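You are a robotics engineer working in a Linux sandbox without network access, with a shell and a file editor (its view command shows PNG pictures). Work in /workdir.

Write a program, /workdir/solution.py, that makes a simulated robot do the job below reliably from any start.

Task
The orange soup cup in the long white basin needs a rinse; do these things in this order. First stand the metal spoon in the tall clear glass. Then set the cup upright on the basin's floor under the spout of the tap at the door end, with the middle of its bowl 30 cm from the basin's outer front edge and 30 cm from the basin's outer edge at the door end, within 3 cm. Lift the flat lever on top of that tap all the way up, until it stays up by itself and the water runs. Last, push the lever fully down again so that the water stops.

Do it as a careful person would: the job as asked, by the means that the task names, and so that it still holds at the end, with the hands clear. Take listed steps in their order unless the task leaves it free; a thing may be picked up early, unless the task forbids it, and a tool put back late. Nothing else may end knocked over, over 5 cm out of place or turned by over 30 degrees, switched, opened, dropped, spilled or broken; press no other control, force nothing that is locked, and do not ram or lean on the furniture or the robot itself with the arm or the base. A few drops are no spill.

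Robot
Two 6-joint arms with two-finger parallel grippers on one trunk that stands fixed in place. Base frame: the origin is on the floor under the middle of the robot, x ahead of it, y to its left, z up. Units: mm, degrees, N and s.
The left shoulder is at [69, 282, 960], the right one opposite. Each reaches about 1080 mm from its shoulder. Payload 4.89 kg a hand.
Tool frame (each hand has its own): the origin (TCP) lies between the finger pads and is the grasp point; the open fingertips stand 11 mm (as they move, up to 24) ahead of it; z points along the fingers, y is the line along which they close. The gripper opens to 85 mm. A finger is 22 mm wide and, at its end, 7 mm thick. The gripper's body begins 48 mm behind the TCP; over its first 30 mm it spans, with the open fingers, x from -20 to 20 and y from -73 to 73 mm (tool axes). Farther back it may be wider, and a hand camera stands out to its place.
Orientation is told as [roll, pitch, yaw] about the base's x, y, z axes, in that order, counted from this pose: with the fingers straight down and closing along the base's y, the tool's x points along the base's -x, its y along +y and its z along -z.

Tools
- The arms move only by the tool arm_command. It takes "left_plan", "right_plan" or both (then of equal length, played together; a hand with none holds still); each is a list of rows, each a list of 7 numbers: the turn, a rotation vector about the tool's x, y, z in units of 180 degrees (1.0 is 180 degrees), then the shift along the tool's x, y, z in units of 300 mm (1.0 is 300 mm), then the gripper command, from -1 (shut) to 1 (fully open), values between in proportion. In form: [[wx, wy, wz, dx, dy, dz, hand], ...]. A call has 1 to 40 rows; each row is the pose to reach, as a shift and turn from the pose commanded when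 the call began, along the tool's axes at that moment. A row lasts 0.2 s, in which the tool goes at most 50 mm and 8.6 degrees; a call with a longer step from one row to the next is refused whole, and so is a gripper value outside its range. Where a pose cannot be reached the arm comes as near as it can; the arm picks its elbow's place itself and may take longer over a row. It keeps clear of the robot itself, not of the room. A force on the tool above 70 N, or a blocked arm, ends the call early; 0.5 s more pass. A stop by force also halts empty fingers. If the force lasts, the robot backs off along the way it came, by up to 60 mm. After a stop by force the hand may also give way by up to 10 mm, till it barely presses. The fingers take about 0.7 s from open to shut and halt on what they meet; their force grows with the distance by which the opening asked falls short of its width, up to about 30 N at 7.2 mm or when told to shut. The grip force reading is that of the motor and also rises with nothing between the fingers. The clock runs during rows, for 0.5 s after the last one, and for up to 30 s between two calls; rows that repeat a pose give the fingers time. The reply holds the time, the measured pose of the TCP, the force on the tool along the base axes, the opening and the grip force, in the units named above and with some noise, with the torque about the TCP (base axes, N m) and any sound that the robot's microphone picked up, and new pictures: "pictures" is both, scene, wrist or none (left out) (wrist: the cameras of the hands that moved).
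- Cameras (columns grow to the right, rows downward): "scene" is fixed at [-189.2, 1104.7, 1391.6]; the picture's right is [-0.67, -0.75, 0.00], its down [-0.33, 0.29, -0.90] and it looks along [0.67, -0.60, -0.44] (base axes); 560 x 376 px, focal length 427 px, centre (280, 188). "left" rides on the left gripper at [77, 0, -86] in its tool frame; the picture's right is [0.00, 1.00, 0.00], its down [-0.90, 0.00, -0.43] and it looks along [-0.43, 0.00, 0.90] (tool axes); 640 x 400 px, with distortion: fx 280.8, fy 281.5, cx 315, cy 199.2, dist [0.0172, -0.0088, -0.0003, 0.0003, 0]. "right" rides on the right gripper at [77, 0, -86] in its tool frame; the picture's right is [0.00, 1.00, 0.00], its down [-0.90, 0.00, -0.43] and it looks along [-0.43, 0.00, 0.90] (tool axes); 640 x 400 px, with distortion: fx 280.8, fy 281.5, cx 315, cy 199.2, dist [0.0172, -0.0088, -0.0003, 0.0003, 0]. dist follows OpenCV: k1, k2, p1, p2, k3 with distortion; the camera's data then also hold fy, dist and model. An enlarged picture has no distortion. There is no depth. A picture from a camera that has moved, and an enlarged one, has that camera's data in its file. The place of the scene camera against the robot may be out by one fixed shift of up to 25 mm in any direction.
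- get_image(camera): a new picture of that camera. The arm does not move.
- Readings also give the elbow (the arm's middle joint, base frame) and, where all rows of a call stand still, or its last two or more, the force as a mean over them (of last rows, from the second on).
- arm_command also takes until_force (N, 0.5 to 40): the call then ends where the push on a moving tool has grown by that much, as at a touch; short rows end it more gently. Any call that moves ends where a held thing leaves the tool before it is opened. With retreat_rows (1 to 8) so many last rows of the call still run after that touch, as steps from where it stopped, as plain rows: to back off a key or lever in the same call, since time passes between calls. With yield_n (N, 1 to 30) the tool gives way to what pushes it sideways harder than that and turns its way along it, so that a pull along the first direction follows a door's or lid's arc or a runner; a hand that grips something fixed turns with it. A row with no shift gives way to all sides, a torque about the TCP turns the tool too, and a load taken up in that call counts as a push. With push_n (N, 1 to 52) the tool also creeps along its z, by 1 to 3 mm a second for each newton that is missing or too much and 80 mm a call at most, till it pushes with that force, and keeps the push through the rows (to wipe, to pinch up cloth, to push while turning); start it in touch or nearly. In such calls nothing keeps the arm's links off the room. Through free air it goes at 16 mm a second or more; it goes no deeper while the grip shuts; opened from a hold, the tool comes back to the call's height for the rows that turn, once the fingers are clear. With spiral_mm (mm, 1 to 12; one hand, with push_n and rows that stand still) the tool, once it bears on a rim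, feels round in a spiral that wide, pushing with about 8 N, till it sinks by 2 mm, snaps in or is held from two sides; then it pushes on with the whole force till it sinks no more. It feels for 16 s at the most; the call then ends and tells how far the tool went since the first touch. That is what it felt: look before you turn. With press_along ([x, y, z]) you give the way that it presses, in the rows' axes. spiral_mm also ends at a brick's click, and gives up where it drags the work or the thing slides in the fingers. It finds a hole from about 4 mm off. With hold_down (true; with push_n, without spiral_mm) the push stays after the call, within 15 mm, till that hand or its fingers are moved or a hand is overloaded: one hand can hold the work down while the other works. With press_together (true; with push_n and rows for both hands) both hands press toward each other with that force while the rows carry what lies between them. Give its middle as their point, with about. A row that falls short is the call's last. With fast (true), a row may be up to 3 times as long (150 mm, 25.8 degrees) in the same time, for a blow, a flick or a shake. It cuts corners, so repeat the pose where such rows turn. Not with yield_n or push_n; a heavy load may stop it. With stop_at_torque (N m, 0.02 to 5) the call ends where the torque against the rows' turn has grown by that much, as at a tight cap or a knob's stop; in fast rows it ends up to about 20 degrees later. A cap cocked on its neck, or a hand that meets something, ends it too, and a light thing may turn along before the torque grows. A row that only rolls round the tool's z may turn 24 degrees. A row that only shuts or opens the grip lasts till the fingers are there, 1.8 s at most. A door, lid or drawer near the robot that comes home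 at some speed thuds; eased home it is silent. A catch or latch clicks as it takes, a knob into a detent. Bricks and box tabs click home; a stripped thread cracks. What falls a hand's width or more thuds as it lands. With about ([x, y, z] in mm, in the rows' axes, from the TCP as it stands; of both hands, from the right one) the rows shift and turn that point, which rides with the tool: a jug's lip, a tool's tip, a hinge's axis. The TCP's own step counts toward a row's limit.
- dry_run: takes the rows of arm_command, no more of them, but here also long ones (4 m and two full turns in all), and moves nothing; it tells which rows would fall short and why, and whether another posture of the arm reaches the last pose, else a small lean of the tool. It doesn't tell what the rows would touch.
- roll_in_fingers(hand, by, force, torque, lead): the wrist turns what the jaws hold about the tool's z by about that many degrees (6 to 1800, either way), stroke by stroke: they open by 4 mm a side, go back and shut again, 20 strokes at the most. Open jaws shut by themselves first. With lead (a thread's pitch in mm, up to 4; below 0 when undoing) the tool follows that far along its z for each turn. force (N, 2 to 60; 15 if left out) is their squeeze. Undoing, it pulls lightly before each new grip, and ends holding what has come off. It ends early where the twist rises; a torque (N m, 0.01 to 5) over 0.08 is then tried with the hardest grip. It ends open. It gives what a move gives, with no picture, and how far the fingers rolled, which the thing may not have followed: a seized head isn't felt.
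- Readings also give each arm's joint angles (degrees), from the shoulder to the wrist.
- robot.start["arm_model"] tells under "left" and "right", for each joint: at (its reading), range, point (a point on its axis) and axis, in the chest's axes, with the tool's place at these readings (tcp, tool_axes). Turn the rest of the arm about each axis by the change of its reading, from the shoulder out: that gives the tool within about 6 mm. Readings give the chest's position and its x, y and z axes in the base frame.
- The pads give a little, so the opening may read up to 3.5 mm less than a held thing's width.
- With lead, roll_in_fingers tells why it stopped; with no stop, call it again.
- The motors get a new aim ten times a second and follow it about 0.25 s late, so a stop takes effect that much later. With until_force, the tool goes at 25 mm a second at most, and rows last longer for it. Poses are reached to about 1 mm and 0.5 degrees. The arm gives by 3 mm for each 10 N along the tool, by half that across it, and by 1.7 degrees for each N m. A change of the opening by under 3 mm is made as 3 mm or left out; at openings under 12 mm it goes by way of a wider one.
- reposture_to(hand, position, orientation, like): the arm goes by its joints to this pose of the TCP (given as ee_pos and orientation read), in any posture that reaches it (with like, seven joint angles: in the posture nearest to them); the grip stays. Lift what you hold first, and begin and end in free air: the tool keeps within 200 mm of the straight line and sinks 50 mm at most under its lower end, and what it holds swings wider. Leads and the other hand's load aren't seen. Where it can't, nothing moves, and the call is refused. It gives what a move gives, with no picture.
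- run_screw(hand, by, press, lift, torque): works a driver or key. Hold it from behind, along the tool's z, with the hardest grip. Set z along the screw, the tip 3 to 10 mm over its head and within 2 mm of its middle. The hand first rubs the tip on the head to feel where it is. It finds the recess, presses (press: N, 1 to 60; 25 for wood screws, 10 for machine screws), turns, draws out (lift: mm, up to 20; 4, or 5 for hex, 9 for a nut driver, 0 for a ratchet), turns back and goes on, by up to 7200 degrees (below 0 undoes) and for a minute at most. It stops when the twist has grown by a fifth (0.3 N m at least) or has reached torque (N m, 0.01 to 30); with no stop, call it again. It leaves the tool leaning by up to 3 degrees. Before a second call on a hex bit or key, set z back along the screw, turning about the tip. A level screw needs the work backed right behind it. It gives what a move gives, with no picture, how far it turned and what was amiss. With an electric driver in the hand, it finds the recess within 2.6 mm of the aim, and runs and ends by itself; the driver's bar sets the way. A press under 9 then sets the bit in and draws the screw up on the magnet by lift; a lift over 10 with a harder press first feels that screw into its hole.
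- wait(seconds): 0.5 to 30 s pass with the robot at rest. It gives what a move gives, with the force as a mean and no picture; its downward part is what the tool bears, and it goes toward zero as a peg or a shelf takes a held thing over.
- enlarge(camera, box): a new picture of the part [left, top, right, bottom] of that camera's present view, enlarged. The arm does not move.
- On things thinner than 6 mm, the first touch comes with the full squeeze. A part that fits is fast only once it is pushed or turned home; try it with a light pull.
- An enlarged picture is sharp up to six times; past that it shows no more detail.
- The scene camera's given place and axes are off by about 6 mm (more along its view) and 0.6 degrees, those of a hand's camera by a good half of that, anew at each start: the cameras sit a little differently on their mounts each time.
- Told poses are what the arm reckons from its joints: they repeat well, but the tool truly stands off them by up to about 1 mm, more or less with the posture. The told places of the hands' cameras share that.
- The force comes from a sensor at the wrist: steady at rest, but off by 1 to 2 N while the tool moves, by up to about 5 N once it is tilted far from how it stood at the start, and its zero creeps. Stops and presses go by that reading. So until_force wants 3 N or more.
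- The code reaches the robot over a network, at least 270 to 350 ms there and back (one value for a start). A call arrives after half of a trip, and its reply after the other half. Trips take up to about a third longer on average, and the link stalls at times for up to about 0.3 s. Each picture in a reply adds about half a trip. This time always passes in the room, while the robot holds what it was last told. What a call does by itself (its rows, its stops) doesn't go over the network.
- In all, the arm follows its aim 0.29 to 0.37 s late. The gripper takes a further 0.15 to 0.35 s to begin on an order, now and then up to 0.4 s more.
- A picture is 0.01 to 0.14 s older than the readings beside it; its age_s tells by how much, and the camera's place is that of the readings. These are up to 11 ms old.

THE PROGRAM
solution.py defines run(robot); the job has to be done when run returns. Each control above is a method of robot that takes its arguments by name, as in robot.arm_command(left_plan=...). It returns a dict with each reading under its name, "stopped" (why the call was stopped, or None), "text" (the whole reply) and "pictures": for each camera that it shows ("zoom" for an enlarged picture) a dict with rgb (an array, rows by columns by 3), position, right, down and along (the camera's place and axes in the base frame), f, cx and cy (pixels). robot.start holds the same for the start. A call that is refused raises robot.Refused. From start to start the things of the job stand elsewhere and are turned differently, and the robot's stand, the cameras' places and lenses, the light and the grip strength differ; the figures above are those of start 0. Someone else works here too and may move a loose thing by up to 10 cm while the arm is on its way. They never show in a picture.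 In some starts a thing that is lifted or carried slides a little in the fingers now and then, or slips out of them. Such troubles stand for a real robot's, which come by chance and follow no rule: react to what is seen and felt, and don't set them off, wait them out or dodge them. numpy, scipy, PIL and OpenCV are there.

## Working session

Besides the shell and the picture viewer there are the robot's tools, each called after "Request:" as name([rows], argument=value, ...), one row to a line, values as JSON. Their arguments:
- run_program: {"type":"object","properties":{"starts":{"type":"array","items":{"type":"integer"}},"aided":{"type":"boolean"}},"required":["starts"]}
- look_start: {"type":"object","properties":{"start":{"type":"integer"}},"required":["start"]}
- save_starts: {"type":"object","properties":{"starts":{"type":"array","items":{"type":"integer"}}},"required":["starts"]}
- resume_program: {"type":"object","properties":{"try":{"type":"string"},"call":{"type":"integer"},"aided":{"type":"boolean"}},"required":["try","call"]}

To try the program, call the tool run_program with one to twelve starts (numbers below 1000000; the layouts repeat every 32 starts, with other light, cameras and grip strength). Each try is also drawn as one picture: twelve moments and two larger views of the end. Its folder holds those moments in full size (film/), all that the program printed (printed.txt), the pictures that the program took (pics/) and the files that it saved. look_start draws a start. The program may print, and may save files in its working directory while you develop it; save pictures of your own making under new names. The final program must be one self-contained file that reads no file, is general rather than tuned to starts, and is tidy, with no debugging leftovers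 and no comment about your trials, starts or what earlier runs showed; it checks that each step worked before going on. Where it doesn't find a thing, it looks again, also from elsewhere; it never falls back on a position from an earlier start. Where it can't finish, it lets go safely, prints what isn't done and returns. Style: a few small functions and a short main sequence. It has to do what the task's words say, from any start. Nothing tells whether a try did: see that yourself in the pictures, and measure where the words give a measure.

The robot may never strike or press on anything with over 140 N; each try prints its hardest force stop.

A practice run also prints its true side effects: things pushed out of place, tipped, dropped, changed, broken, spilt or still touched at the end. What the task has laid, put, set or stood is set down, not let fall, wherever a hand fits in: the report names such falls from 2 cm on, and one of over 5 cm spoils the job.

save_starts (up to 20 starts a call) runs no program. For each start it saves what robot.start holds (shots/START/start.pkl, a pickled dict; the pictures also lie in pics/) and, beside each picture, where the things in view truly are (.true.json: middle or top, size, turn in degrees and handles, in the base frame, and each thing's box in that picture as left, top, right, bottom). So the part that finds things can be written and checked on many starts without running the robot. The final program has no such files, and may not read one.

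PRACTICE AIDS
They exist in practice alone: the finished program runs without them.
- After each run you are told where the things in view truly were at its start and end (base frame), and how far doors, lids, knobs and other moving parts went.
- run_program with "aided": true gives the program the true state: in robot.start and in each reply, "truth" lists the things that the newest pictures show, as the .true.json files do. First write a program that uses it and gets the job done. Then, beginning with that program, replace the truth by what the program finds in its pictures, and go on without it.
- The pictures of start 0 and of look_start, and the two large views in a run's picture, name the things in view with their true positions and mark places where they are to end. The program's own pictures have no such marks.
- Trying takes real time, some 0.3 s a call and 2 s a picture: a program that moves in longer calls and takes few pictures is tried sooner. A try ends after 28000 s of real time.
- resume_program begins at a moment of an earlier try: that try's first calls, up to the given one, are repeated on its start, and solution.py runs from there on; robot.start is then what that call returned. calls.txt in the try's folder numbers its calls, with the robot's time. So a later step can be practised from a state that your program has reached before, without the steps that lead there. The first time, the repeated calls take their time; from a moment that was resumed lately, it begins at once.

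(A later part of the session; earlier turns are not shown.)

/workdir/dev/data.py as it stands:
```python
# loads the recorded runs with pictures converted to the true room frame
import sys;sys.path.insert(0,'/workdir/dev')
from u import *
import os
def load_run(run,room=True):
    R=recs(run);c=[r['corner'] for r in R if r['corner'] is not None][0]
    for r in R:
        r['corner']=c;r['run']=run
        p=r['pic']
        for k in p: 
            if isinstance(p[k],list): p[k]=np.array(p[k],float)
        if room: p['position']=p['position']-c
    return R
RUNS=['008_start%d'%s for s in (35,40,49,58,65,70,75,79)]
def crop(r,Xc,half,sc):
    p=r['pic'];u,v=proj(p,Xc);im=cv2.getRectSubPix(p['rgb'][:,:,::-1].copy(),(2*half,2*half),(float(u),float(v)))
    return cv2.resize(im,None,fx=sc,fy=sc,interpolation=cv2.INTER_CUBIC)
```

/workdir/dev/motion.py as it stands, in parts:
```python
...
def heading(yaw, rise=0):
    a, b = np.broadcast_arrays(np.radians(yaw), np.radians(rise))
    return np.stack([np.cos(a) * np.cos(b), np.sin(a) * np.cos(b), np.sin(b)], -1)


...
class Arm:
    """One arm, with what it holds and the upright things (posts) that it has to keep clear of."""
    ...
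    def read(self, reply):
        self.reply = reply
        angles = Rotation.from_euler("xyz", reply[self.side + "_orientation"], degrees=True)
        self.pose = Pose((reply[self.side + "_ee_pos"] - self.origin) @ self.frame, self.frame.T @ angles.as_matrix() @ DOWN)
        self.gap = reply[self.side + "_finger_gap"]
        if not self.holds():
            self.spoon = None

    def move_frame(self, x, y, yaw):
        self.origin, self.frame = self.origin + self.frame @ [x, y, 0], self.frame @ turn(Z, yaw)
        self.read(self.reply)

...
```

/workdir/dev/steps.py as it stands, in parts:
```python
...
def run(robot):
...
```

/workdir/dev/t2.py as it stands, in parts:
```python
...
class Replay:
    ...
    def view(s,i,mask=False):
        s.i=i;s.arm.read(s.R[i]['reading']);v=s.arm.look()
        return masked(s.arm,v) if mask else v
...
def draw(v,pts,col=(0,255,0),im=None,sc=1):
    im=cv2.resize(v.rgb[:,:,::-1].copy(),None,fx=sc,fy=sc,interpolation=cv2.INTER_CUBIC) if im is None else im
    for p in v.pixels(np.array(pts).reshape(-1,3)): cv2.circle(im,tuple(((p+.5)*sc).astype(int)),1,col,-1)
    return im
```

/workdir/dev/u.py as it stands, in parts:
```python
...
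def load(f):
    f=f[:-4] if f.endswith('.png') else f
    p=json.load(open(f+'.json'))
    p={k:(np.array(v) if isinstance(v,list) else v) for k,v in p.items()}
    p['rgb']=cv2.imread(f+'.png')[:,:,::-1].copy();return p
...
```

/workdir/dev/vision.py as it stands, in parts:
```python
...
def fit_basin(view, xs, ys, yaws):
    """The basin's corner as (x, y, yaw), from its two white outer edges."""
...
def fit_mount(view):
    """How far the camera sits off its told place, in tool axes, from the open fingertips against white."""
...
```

View /workdir/runs/020_start1006/film.png

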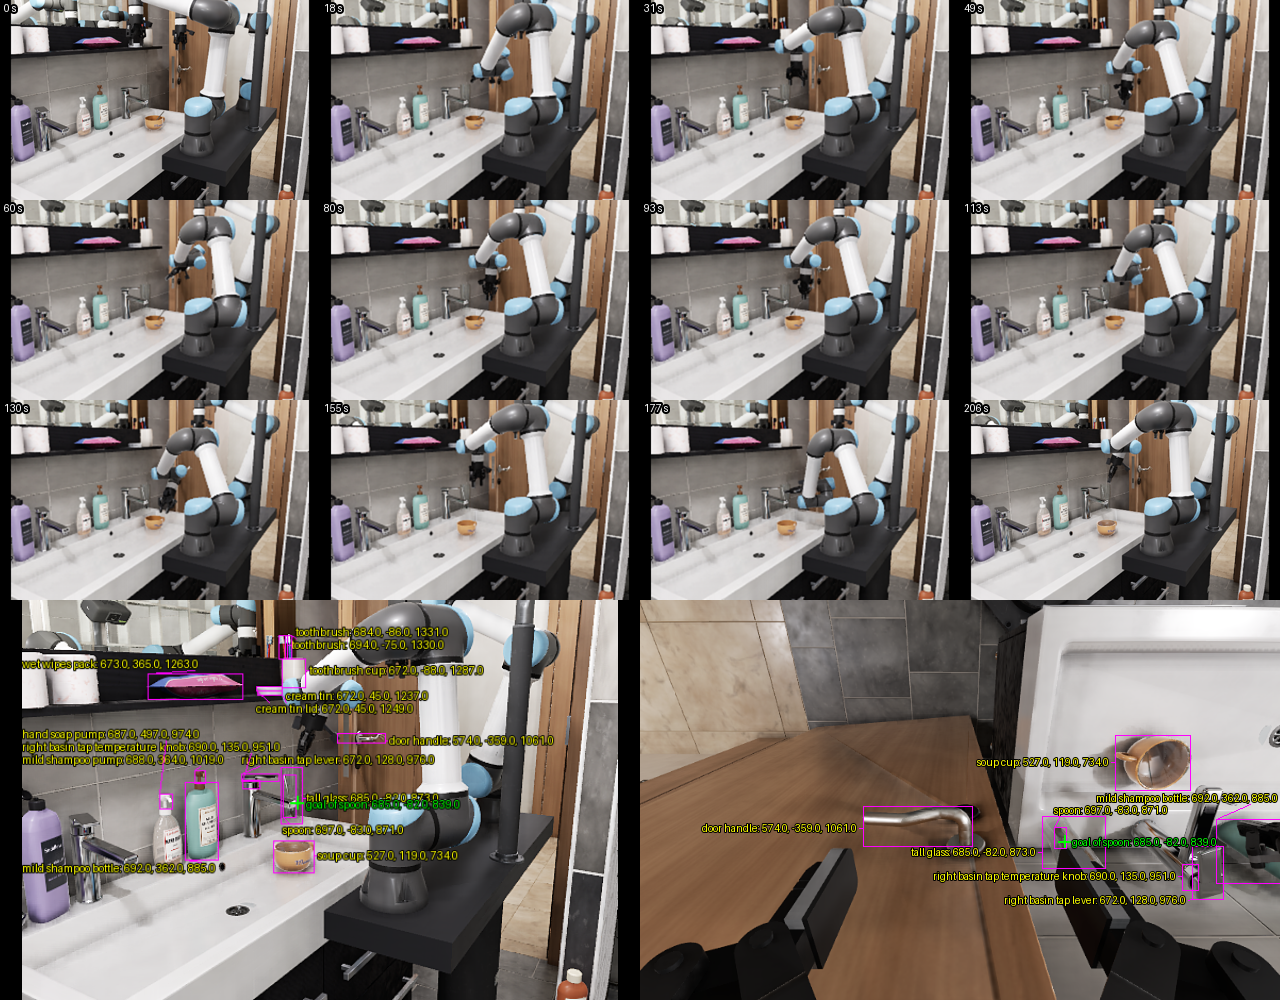

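```bash
cd /workdir; grep -h "## moved" runs/*/log.txt | awk '{print $3,$4}' | sort | uniq -c; grep -H "## moved tall" runs/*/log.txt | cut -c1-200 | head -20; echo; grep -c "glass is not" runs/*/log.txt | grep -v ":0"; echo; python - <<'E'
import glob,re
rows={}
for d in sorted(glob.glob('/workdir/runs/01[5-9]_start*')+glob.glob('/workdir/runs/020_start*')):
    try: L=open(d+'/log.txt').read().split('\n')
    except: continue
    g=[eval(re.match(r'  = fit_glass (\[.*\])',l)[1]) for l in L if l.startswith('  = fit_glass')]
    if g: print(d.split('/')[-1],int(d.split('start')[-1])%32,[round(x) for x in g[0][:2]],[x[-1] for x in g][:14])
E
```

```text
     95 soup cup

runs/016_start105/log.txt:9
runs/016_start110/log.txt:7
runs/016_start117/log.txt:9
runs/016_start123/log.txt:9
runs/016_start126/log.txt:9
runs/016_start40/log.txt:9
runs/016_start65/log.txt:9
runs/016_start72/log.txt:9
runs/016_start81/log.txt:9
runs/016_start85/log.txt:9
runs/016_start91/log.txt:9
runs/016_start99/log.txt:9
runs/020_start1000/log.txt:1

017_start110 14 [457, 89] [0.46, 0.24, 0.25, 0.28, 0.3, 0.31, 0.31, 0.41]
017_start40 8 [453, 241] [0.2, 0.19, 0.14, 0.17, 0.19, 0.21, 0.14, 0.18, 0.18]
017_start99 3 [483, 41] [0.51, 0.55, 0.55, 0.48, 0.48, 0.45, 0.46, 0.51]
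018_start131 3 [483, 38] [0.39, 0.47, 0.49, 0.38, 0.41, 0.51, 0.51]
018_start145 17 [449, 36] [0.53, 0.58, 0.58, 0.49, 0.48, 0.56, 0.56]
018_start171 11 [455, 221] [0.38, 0.53, 0.53, 0.27, 0.38, 0.25, 0.25]
018_start72 8 [456, 240] [0.2, 0.16, 0.22, 0.15, 0.19, 0.14, 0.2]
019_start1 1 [470, 168] [0.43, 0.52, 0.41, 0.4, 0.36, 0.36, 0.36, 0.37]
019_start30 30 [451, 99] [0.52, 0.52, 0.53, 0.36, 0.36, 0.49, 0.5, 0.48, 0.48]
019_start32 0 [484, 95] [0.57, 0.57, 0.33, 0.33, 0.42, 0.42, 0.53, 0.53]
019_start4 4 [460, 138] [0.5, 0.54, 0.56, 0.55, 0.55, 0.55, 0.57, 0.57, 0.43, 0.43, 0.38, 0.38]
019_start5 5 [459, 122] [0.5, 0.51, 0.56, 0.56, 0.55, 0.5, 0.49, 0.49, 0.37, 0.37, 0.43, 0.43]
019_start6 6 [452, 68] [0.56, 0.59, 0.59, 0.59, 0.42, 0.42, 0.55, 0.55]
020_start1000 8 [453, 240] [0.19, 0.0, 0.13, 0.2, 0.11, 0.12, 0.17, 0.19, 0.11, 0.15]
020_start1001 9 [479, 204] [0.46, 0.46, 0.46, 0.42, 0.42, 0.44, 0.44]
020_start1002 10 [466, 196] [0.47, 0.46, 0.46, 0.49, 0.49, 0.49, 0.49]
020_start1003 11 [453, 221] [0.36, 0.52, 0.52, 0.24, 0.28, 0.21, 0.23]
020_start1004 12 [445, 156] [0.48, 0.38, 0.38, 0.34, 0.36, 0.43, 0.33]
020_start1005 13 [473, 140] [0.52, 0.57, 0.57, 0.45, 0.45, 0.38, 0.38]
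020_start1006 14 [455, 89] [0.56, 0.56, 0.28, 0.28, 0.46, 0.46, 0.49, 0.49]
020_start1007 15 [470, 97] [0.56, 0.28, 0.28, 0.43, 0.43, 0.51, 0.51]
020_start1008 16 [470, 105] [0.54, 0.5, 0.5, 0.51, 0.51, 0.48, 0.48]
020_start1009 17 [448, 35] [0.56, 0.55, 0.54, 0.49, 0.49, 0.46, 0.46]
020_start1010 18 [468, 91] [0.54, 0.54, 0.28, 0.28, 0.47, 0.47, 0.48, 0.48]
020_start1011 19 [459, 76] [0.57, 0.49, 0.43, 0.48, 0.49, 0.56, 0.56]
```

```bash
cd /workdir; cat dev/t2.py dev/sub.py; cat dev/fake.py | head -100; ls shots | wc -l
```

```text
# offline harness for the present code: rebuilds the program's own frame and views from a recorded run
import sys,os;sys.path.insert(0,'/workdir/dev')
from data import *
for n in('motion','vision','steps'): exec(open(f'/workdir/dev/{n}.py').read())
np.set_printoptions(precision=2,suppress=True,linewidth=200)
class Replay:
    def __init__(s,run,own=True):
        s.R=R=load_run(run,room=False);s.run=run;s.corner=R[0]['corner']
        n=int(run.split('start')[1]);s.start=pickle.load(open(f'/workdir/shots/{n%32}/start.pkl','rb'))
        s.arm=a=Arm(s,'left');a.move_frame(*fit_basin(s.view(0),np.arange(80,340,6),np.arange(-320,-20,6),np.arange(-12,13,2))[0])
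        a.mount_error,s.mq=fit_mount(s.view(1));a.move_frame(*fit_basin(s.view(2),np.arange(-15,16,3),np.arange(-15,16,3),np.arange(-2,3))[0])
    def get_image(s,camera): return {'pictures':{camera:s.R[s.i]['pic']}}
    def view(s,i,mask=False):
        s.i=i;s.arm.read(s.R[i]['reading']);v=s.arm.look()
        return masked(s.arm,v) if mask else v
    def own(s,p): return (np.array(p)-s.arm.origin)@s.arm.frame
    def true(s,i,name): return s.R[i]['truth'][name]
    def lever(s,i):
        t=s.true(i,'right basin tap lever');return Lever(*s.own(t['pivot'])[:2],bearing(np.array(t['axis'])@s.arm.frame)-90,t['now'])
def draw(v,pts,col=(0,255,0),im=None,sc=1):
    im=cv2.resize(v.rgb[:,:,::-1].copy(),None,fx=sc,fy=sc,interpolation=cv2.INTER_CUBIC) if im is None else im
    for p in v.pixels(np.array(pts).reshape(-1,3)): cv2.circle(im,tuple(((p+.5)*sc).astype(int)),1,col,-1)
    return im
def sub(f,*pairs):
    f='/workdir/dev/'+f+'.py';s=open(f).read()
    for a,b in zip(pairs[::2],pairs[1::2]):
        assert s.count(a)==1,(f,a,s.count(a))
        s=s.replace(a,b)
    open(f,'w').write(s)
# kinematic stand-in for checking plans offline (perception replaced by truth)
import sys,json,pickle,numpy as np,time,os,io,contextlib
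from scipy.spatial.transform import Rotation as Rot
sys.path.insert(0,'/workdir/dev');from u import true_of,corner
D=np.diag([-1.,1,-1])
SRC=''.join(open(f'/workdir/dev/{n}.py').read() for n in('motion','vision','steps'))
def hd(a,r=0): a,r=np.radians([a,r]);return np.array([np.cos(a)*np.cos(r),np.sin(a)*np.cos(r),np.sin(r)])
class Fake:
    class Refused(Exception): pass
    def __init__(s,n,verbose=False,spoon=None,cup=None,glass=None):
        s.start=pickle.load(open(f'/workdir/shots/{n}/start.pkl','rb'));s.r=dict(s.start);s.r['pictures']={};s.r['text']='';s.verbose=verbose
        T=true_of(n);s.c=corner(n);s.glass=np.array(T['tall glass']['centre'])-s.c;s.glass[2]=968
        if glass is not None: s.glass=np.array(glass,float)
        s.cup=np.array([315.2,197,772]) if cup is None else np.array(cup,float);s.handle=-108
        s.spoon=(np.array([288.,114,802]),np.array([.26,.75,-.61])/np.linalg.norm([.26,.75,-.61])) if spoon is None else spoon
        if cup is not None and spoon is None: s.spoon=(s.spoon[0]+s.cup-[315.2,197,772],s.spoon[1])
        s.held=None;s.inglass=False;s.lift=0;s.calls=0;s.pics=0;s.log=[];s.track=[]
        g=s.g={};exec(SRC,g)
        g['fit_basin']=lambda view,*a:(np.array([*(s.c-s.arm.origin)[:2],0]),.5)
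        g['fit_mount']=lambda v:(np.zeros(3),.5)
        g['fit_cup']=lambda v:(s.cup.copy(),.5)
        g['cup_handle']=lambda v,c:c+80*hd(s.handle)
        g['fit_glass']=lambda v,near=None:(s.glass.copy(),.5)
        g['fit_spoon']=lambda v:(s.spoon,.5)
        g['fit_standing_spoon']=lambda v,gl:(1,.5*s.inglass)
        g['fit_held_spoon']=lambda v,grip:(s.slid(grip),1)
        g['fit_lever']=lambda v:(g['Lever'](471,309.4,22,s.lift),.6)
        g['fit_stream']=lambda v:(None,.4*(s.lift>3))
        g['masked']=lambda a,v:v
        A=g['Arm'];init=A.__init__
        def ini(a,robot,side):
            init(a,robot,side)
            if side=='left': s.arm=a
        A.__init__=ini;s.slide=(0,0)
    def slid(s,grip):
        g=s.g;sl,an=s.slide
        return g['Grip'](grip.end+15*g['in_tool'](grip.angle)+(sl-15)*g['in_tool'](grip.angle+an),grip.angle+an,grip.roll)
    def pose(s,side='left'): return np.array(s.r[side+'_ee_pos']),Rot.from_euler('xyz',s.r[side+'_orientation'],degrees=True).as_matrix()@D
    def arm_command(s,**kw):
        s.calls+=1;s.r['stopped']=None
        for side in('left','right'):
            if side+'_plan' not in kw: continue
            rows=np.array(kw[side+'_plan']);assert 1<=len(rows)<=40,len(rows)
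            P=np.vstack([np.zeros(3),rows[:,3:6]*300]);Rr=Rot.from_rotvec(np.vstack([np.zeros(3),rows[:,:3]*np.pi]))
            assert np.linalg.norm(np.diff(P,axis=0),axis=1).max()<=50 and np.degrees((Rr[:-1].inv()*Rr[1:]).magnitude()).max()<=8.6,np.degrees((Rr[:-1].inv()*Rr[1:]).magnitude())
            p0,R0=s.pose(side);k=len(rows)
            if side=='left' and kw.get('until_force') in (15,40):
                up=(R0@P[-1])[2]>0;tips=p0-s.c+P@R0.T+R0@[-11 if up else 11,0,23.5];k=max(1,int(np.argmin(abs(tips[:,2]-(1012.6 if up else 983)))));s.lift=28 if up else 0;s.r['stopped']='as much as was asked'
            if side=='left' and kw.get('until_force')==5 and s.held=='cup':
                k=min(k,4);s.r['stopped']='as much as was asked'
            p,R=p0+R0@P[k],R0@Rr[k].as_matrix()
            s.r[side+'_ee_pos']=p.round(1).tolist();s.r[side+'_orientation']=Rot.from_matrix(R@D).as_euler('xyz',degrees=True).round(2).tolist()
            op=(rows[-1,6]+1)*42.5;s.r['t']=round(s.r['t']+.2*k+.85,1)
            if side=='left':
                s.track+=[(p0+R0@P[i]-s.c,R0@Rr[i].as_matrix(),op,s.held) for i in range(1,k+1)]
                q=p-s.c
                if s.held=='spoon': s.spoon=(q+R@s.rel[0],R@s.rel[1])
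                if s.held=='cup':
                    M=R@R0.T;mv=lambda x:q+M@(x-(p0-s.c))-[0,0,(p-p0)[2]]
                    if not s.inglass and s.spoon[0][2]>750: s.spoon=(mv(s.spoon[0]),M@s.spoon[1])
                    s.cup=mv(s.cup);s.handle+=np.degrees(np.arctan2(M[1,0],M[0,0]))
                if op==0 and not s.held:
                    v=q+15*R[:,2]-s.spoon[0]
                    if not s.inglass and np.linalg.norm(np.cross(v,s.spoon[1]))<6 and 0<v@s.spoon[1]<40: s.held='spoon';s.rel=((s.spoon[0]-q)@R,s.spoon[1]@R)
                    elif abs(np.linalg.norm((q-s.cup)[:2])-56)<6 and abs(q[2]-772)<10: s.held='cup'
                if op>0 and s.held:
                    if s.held=='spoon':
                        tip=s.spoon[0]+157*s.spoon[1];s.inglass=np.linalg.norm((tip-s.glass)[:2])<20 and tip[2]<850
                        if not s.inglass and np.linalg.norm((tip-s.cup)[:2])<58:
                            az=np.degrees(np.arctan2(*(s.spoon[0]-s.cup)[1::-1]));s.spoon=(s.cup+87*hd(az)+[0,0,30],-hd(az,37))
                        s.log.append(f"spoon let go end {s.spoon[0].round()} tip {tip.round()} rel glass {(tip-s.glass).round()} ori {np.round(s.r['left_orientation'])}")
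                    s.held=None
            s.r[side+'_finger_gap']=7 if (side=='left' and s.held) else op
        if s.verbose: print('  .',s.r['t'],(s.pose()[0]-s.c).round(),np.round(s.r['left_orientation']),s.r['left_finger_gap'],len(rows),{k:v for k,v in kw.items() if 'plan' not in k})
        return dict(s.r)
    def get_image(s,camera):
        s.r['t']+=.5;s.pics+=1
        p0=s.start['pictures']['left'];R0=Rot.from_euler('xyz',s.start['left_orientation'],degrees=True).as_matrix()@D;p,R=s.pose();M=R@R0.T
        pic=dict(p0,rgb=np.zeros((8,8,3),np.uint8),position=p+M@(np.array(p0['position'])-s.start['left_ee_pos']),**{k:M@p0[k] for k in('right','down','along')})
        if s.verbose: print('  # pic')
        return {'pictures':{camera:pic}}
    def play(s):
        f=io.StringIO()
        if s.verbose: s.g['run'](s)
        else:
            with contextlib.redirect_stdout(f): s.g['run'](s)
        return f.getvalue().strip().split('\n')
if __name__=='__main__':
    for n in map(int,sys.argv[1:]):
        t=time.time();f=Fake(n,len(sys.argv)==2);out=f.play()
        print(n,f.c[:2],f.glass[:2],f.r['t'],f.calls,f.pics,round(time.time()-t,1),[o[:50] for o in out[:3]],f.log,f.cup.round())
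32
```

```bash
cd /workdir; sed -n 10,70p runs/020_start1000/log.txt | cut -c1-170; python - <<'E'
exec(open('/workdir/dev/t2.py').read())
r=Replay('020_start1000')
print(len(r.R))
ims=[]
for i in (3,4,12,13,14,15):
    v=r.view(i)
    ring=np.array([452.9,240.4,968])+38*heading(np.arange(0,360,10))
    ims.append(draw(v,ring))
cv2.imwrite('/tmp/g.png',np.vstack([np.hstack(ims[:2]),np.hstack(ims[2:4]),np.hstack(ims[4:6])]))
E
```

```text
  = fit_basin [1.09, 6.42, -0.16, 0.41] cpu 0.0
  . arm 16.0 [469.3, -121.8, 1025.9] [-0.4, -48.0, 18.0] F [-1.6, 1.6, -0.5] gap 85.1 elb 158.1 -67.0  
  # pic 3 
  . arm 19.0 [471.3, 23.8, 1025.4] [0.1, -48.0, -10.2] F [-1.4, 1.5, -0.3] gap 85.1 elb 95.0 -68.1  
  # pic 4 
  = fit_glass [452.91, 240.45, 968.0, 0.19] cpu 0.1
  . arm 22.4 [450.6, 48.7, 1000.5] [0.0, -0.1, -0.1] F [0.4, -0.5, -0.1] gap 85.1 elb 105.0 -68.1  
  # pic 5 
  = fit_cup [312.58, 198.23, 772.0, 0.42] cpu 0.1
  . arm 24.7 [382.0, 109.6, 999.9] [0.0, -3.1, -0.1] F [0.2, -0.2, -0.1] gap 85.1 elb 15.0 -67.0  
  # pic 6 
  . arm 27.3 [379.0, -71.2, 999.3] [0.3, -3.0, -0.5] F [0.2, 0.5, 0.1] gap 85.1 elb 123.9 -68.0  
  # pic 7 
  . arm 31.3 [471.0, 28.2, 999.1] [-0.1, -0.3, -90.1] F [0.0, 0.0, -0.1] gap 85.1 elb 129.1 -68.0  
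  # pic 8 
  = fit_spoon [285.98, 114.68, 802.86, 0.26, 0.75, -0.6, 0.35] cpu 1.1
  . arm 34.9 [470.9, 28.1, 999.1] [0.0, -0.3, -90.0] F [0.1, 0.0, -0.2] gap 29.7 elb 129.1 -67.1  
  . arm 36.8 [423.9, -42.0, 901.3] [-0.1, 7.9, -109.1] F [-0.3, -0.3, 0.3] gap 29.7 elb 175.0 -68.0  
  # pic 9 
  . arm 39.0 [509.2, -72.2, 901.6] [-0.2, 7.8, -109.0] F [-0.2, 0.2, 0.0] gap 29.7 elb 228.1 -68.0  
  # pic 10 
  . arm 41.0 [466.4, -57.1, 850.6] [0.0, 7.8, -109.0] F [0.0, -0.2, 0.4] gap 29.7 elb 219.2 -67.0  
  # pic 11 
  = fit_spoon [285.74, 113.55, 797.94, 0.26, 0.78, -0.57, 0.51] cpu 1.0
  . arm 44.8 [465.6, -60.1, 844.1] [0.1, 10.1, -108.5] F [-0.3, 0.0, 0.8] gap 29.7 elb 223.0 -67.9  
  . arm 48.4 [467.4, -53.0, 806.4] [0.1, 10.1, -108.5] F [-0.1, 0.3, 0.4] gap 29.7 elb 236.9 -67.1  
  . arm 50.2 [467.5, -53.0, 806.4] [0.1, 10.1, -108.8] F [0.0, 0.1, 0.6] gap 6.9 elb 236.9 -67.1  
  . arm 52.2 [468.2, -53.5, 895.5] [0.1, 10.1, -108.8] F [0.2, -0.1, -0.5] gap 6.9 elb 204.1 -67.1  
  . arm 55.5 [456.5, -11.8, 978.2] [32.1, -14.3, -55.9] F [-1.3, 0.8, -0.7] gap 6.9 elb 126.1 -67.1  
  . arm 58.8 [443.5, 28.4, 1059.7] [-0.2, -64.6, 4.8] F [-3.0, 2.3, -1.5] gap 6.9 elb 113.0 -67.1  
  # pic 12 
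  = fit_held_spoon [-5.17, 0.0, 7.38, 43.73, 0.0, 0.66] cpu 0.1
  = fit_glass [452.91, 240.45, 968.0, 0.0] cpu 0.0
  = fit_glass [440.11, 214.23, 968.0, 0.13] cpu 0.1
stand_spoon: the glass is not where it was
  . arm 61.5 [471.0, -120.9, 1025.1] [-0.3, -48.4, 18.4] F [-2.5, 1.8, -0.4] gap 6.9 elb 159.1 -67.1  
  # pic 13 
  . arm 64.5 [471.2, 23.6, 1025.2] [0.1, -47.7, -10.3] F [-1.2, 2.1, -0.8] gap 6.9 elb 94.1 -68.1  
  # pic 14 
  = fit_glass [452.56, 240.34, 968.0, 0.2] cpu 0.1
  . arm 67.3 [443.5, 28.4, 1060.2] [-0.7, -64.9, 5.5] F [-2.8, 3.0, -1.4] gap 6.9 elb 114.2 -67.0  
  # pic 15 
  = fit_held_spoon [-5.13, 0.0, 7.44, 43.75, 0.0, 0.65] cpu 0.1
  = fit_glass [453.22, 239.49, 968.0, 0.11] cpu 0.0
  = fit_glass [425.39, 211.12, 968.0, 0.12] cpu 0.1
  . arm 69.9 [476.9, 20.6, 1122.9] [0.3, -75.7, 14.4] F [-4.4, 3.6, -1.8] gap 6.9 elb 138.1 -67.0  
  . arm 73.1 [553.7, 34.5, 1083.7] [0.8, -75.3, 18.3] F [-4.2, 3.0, -1.3] gap 6.9 elb 191.1 -68.0  
  . arm 76.3 [594.2, 32.6, 1037.5] [-0.1, -64.1, 37.5] F [-3.6, 2.1, -0.6] gap 6.9 elb 203.0 -68.0  
  # pic 16 
  = fit_glass [457.98, 243.52, 968.0, 0.17] cpu 0.0
  = fit_glass [471.03, 249.36, 968.0, 0.19] cpu 0.1
  . arm 80.1 [631.2, 59.7, 969.3] [-0.2, -43.8, 50.0] F [-1.9, 0.4, 0.6] gap 6.9 elb 234.0 -68.0  
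  # pic 17 
  = fit_glass [449.43, 242.51, 968.0, 0.11] cpu 0.0
  = fit_glass [424.77, 219.33, 968.0, 0.15] cpu 0.1
  . arm 82.4 [631.3, 59.6, 968.5] [-0.2, -43.8, 50.0] F [-2.2, 0.5, 0.5] gap 11.9 elb 234.0 -68.0  
  . arm 84.2 [625.2, 53.3, 1004.5] [0.2, -55.4, 49.6] F [-3.1, 1.4, -0.5] gap 11.9 elb 227.8 -67.1  
  . arm 86.9 [470.3, -121.0, 1023.6] [0.2, -48.5, 17.6] F [-1.6, 1.8, 0.0] gap 11.9 elb 159.1 -67.1  
  . arm 89.0 [470.1, -121.0, 1023.7] [0.1, -48.4, 17.6] F [-1.2, 1.9, -0.2] gap 85.1 elb 157.9 -67.1  
  # pic 18 
  . arm 91.9 [470.6, 23.6, 1025.1] [0.1, -47.9, -10.2] F [-1.0, 1.8, -0.4] gap 85.1 elb 95.1 -67.9  Traceback (most recent call last):
  File "<stdin>", line 2, in <module>
  File "<string>", line 8, in __init__
  File "/workdir/dev/data.py", line 6, in load_run
    R=recs(run);c=[r['corner'] for r in R if r['corner'] is not None][0]
                  ~~~~~~~~~~~~~~~~~~~~~~~~~~~~~~~~~~~~~~~~~~~~~~~~~~~^^^
IndexError: list index out of range
```

View /tmp/g.png

```text
The path /tmp/g.png does not exist. Please provide a valid path.
```

```bash
cd /workdir; cat dev/data.py; cat > dev/t3.py <<'E'
# like t2, for runs without truth
exec(open('/workdir/dev/t2.py').read())
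class Blind(Replay):
    def __init__(s,run):
        s.R=R=pickle.load(open(f'/workdir/runs/{run}/rec.pkl','rb'))
        for r in R: r['pic']['rgb']=cv2.imdecode(np.frombuffer(r['pic']['png'],np.uint8),1)
        n=int(run.split('start')[1]);s.start=pickle.load(open(f'/workdir/shots/{n%32}/start.pkl','rb'))
        s.arm=a=Arm(s,'left');a.move_frame(*fit_basin(s.view(0),np.arange(80,340,6),np.arange(-320,-20,6),np.arange(-12,13,2))[0])
        a.mount_error,s.mq=fit_mount(s.view(1));a.move_frame(*fit_basin(s.view(2),np.arange(-15,16,3),np.arange(-15,16,3),np.arange(-2,3))[0])
E
python - <<'E'
exec(open('/workdir/dev/t3.py').read())
r=Blind('020_start1000')
print(len(r.R))
ims=[]
for i in (3,4,12,15,16,17):
    v=r.view(i)
    ring=np.array([452.9,240.4,968])+38*heading(np.arange(0,360,10))
    ims.append(draw(v,ring))
cv2.imwrite('/tmp/g.png',np.vstack([np.hstack(ims[:2]),np.hstack(ims[2:4]),np.hstack(ims[4:6])]))
E
```

```text
# loads the recorded runs with pictures converted to the true room frame
import sys;sys.path.insert(0,'/workdir/dev')
from u import *
import os
def load_run(run,room=True):
    R=recs(run);c=[r['corner'] for r in R if r['corner'] is not None][0]
    for r in R:
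        r['corner']=c;r['run']=run
        p=r['pic']
        for k in p: 
            if isinstance(p[k],list): p[k]=np.array(p[k],float)
        if room: p['position']=p['position']-c
    return R
RUNS=['008_start%d'%s for s in (35,40,49,58,65,70,75,79)]
def crop(r,Xc,half,sc):
    p=r['pic'];u,v=proj(p,Xc);im=cv2.getRectSubPix(p['rgb'][:,:,::-1].copy(),(2*half,2*half),(float(u),float(v)))
    return cv2.resize(im,None,fx=sc,fy=sc,interpolation=cv2.INTER_CUBIC)
29
```

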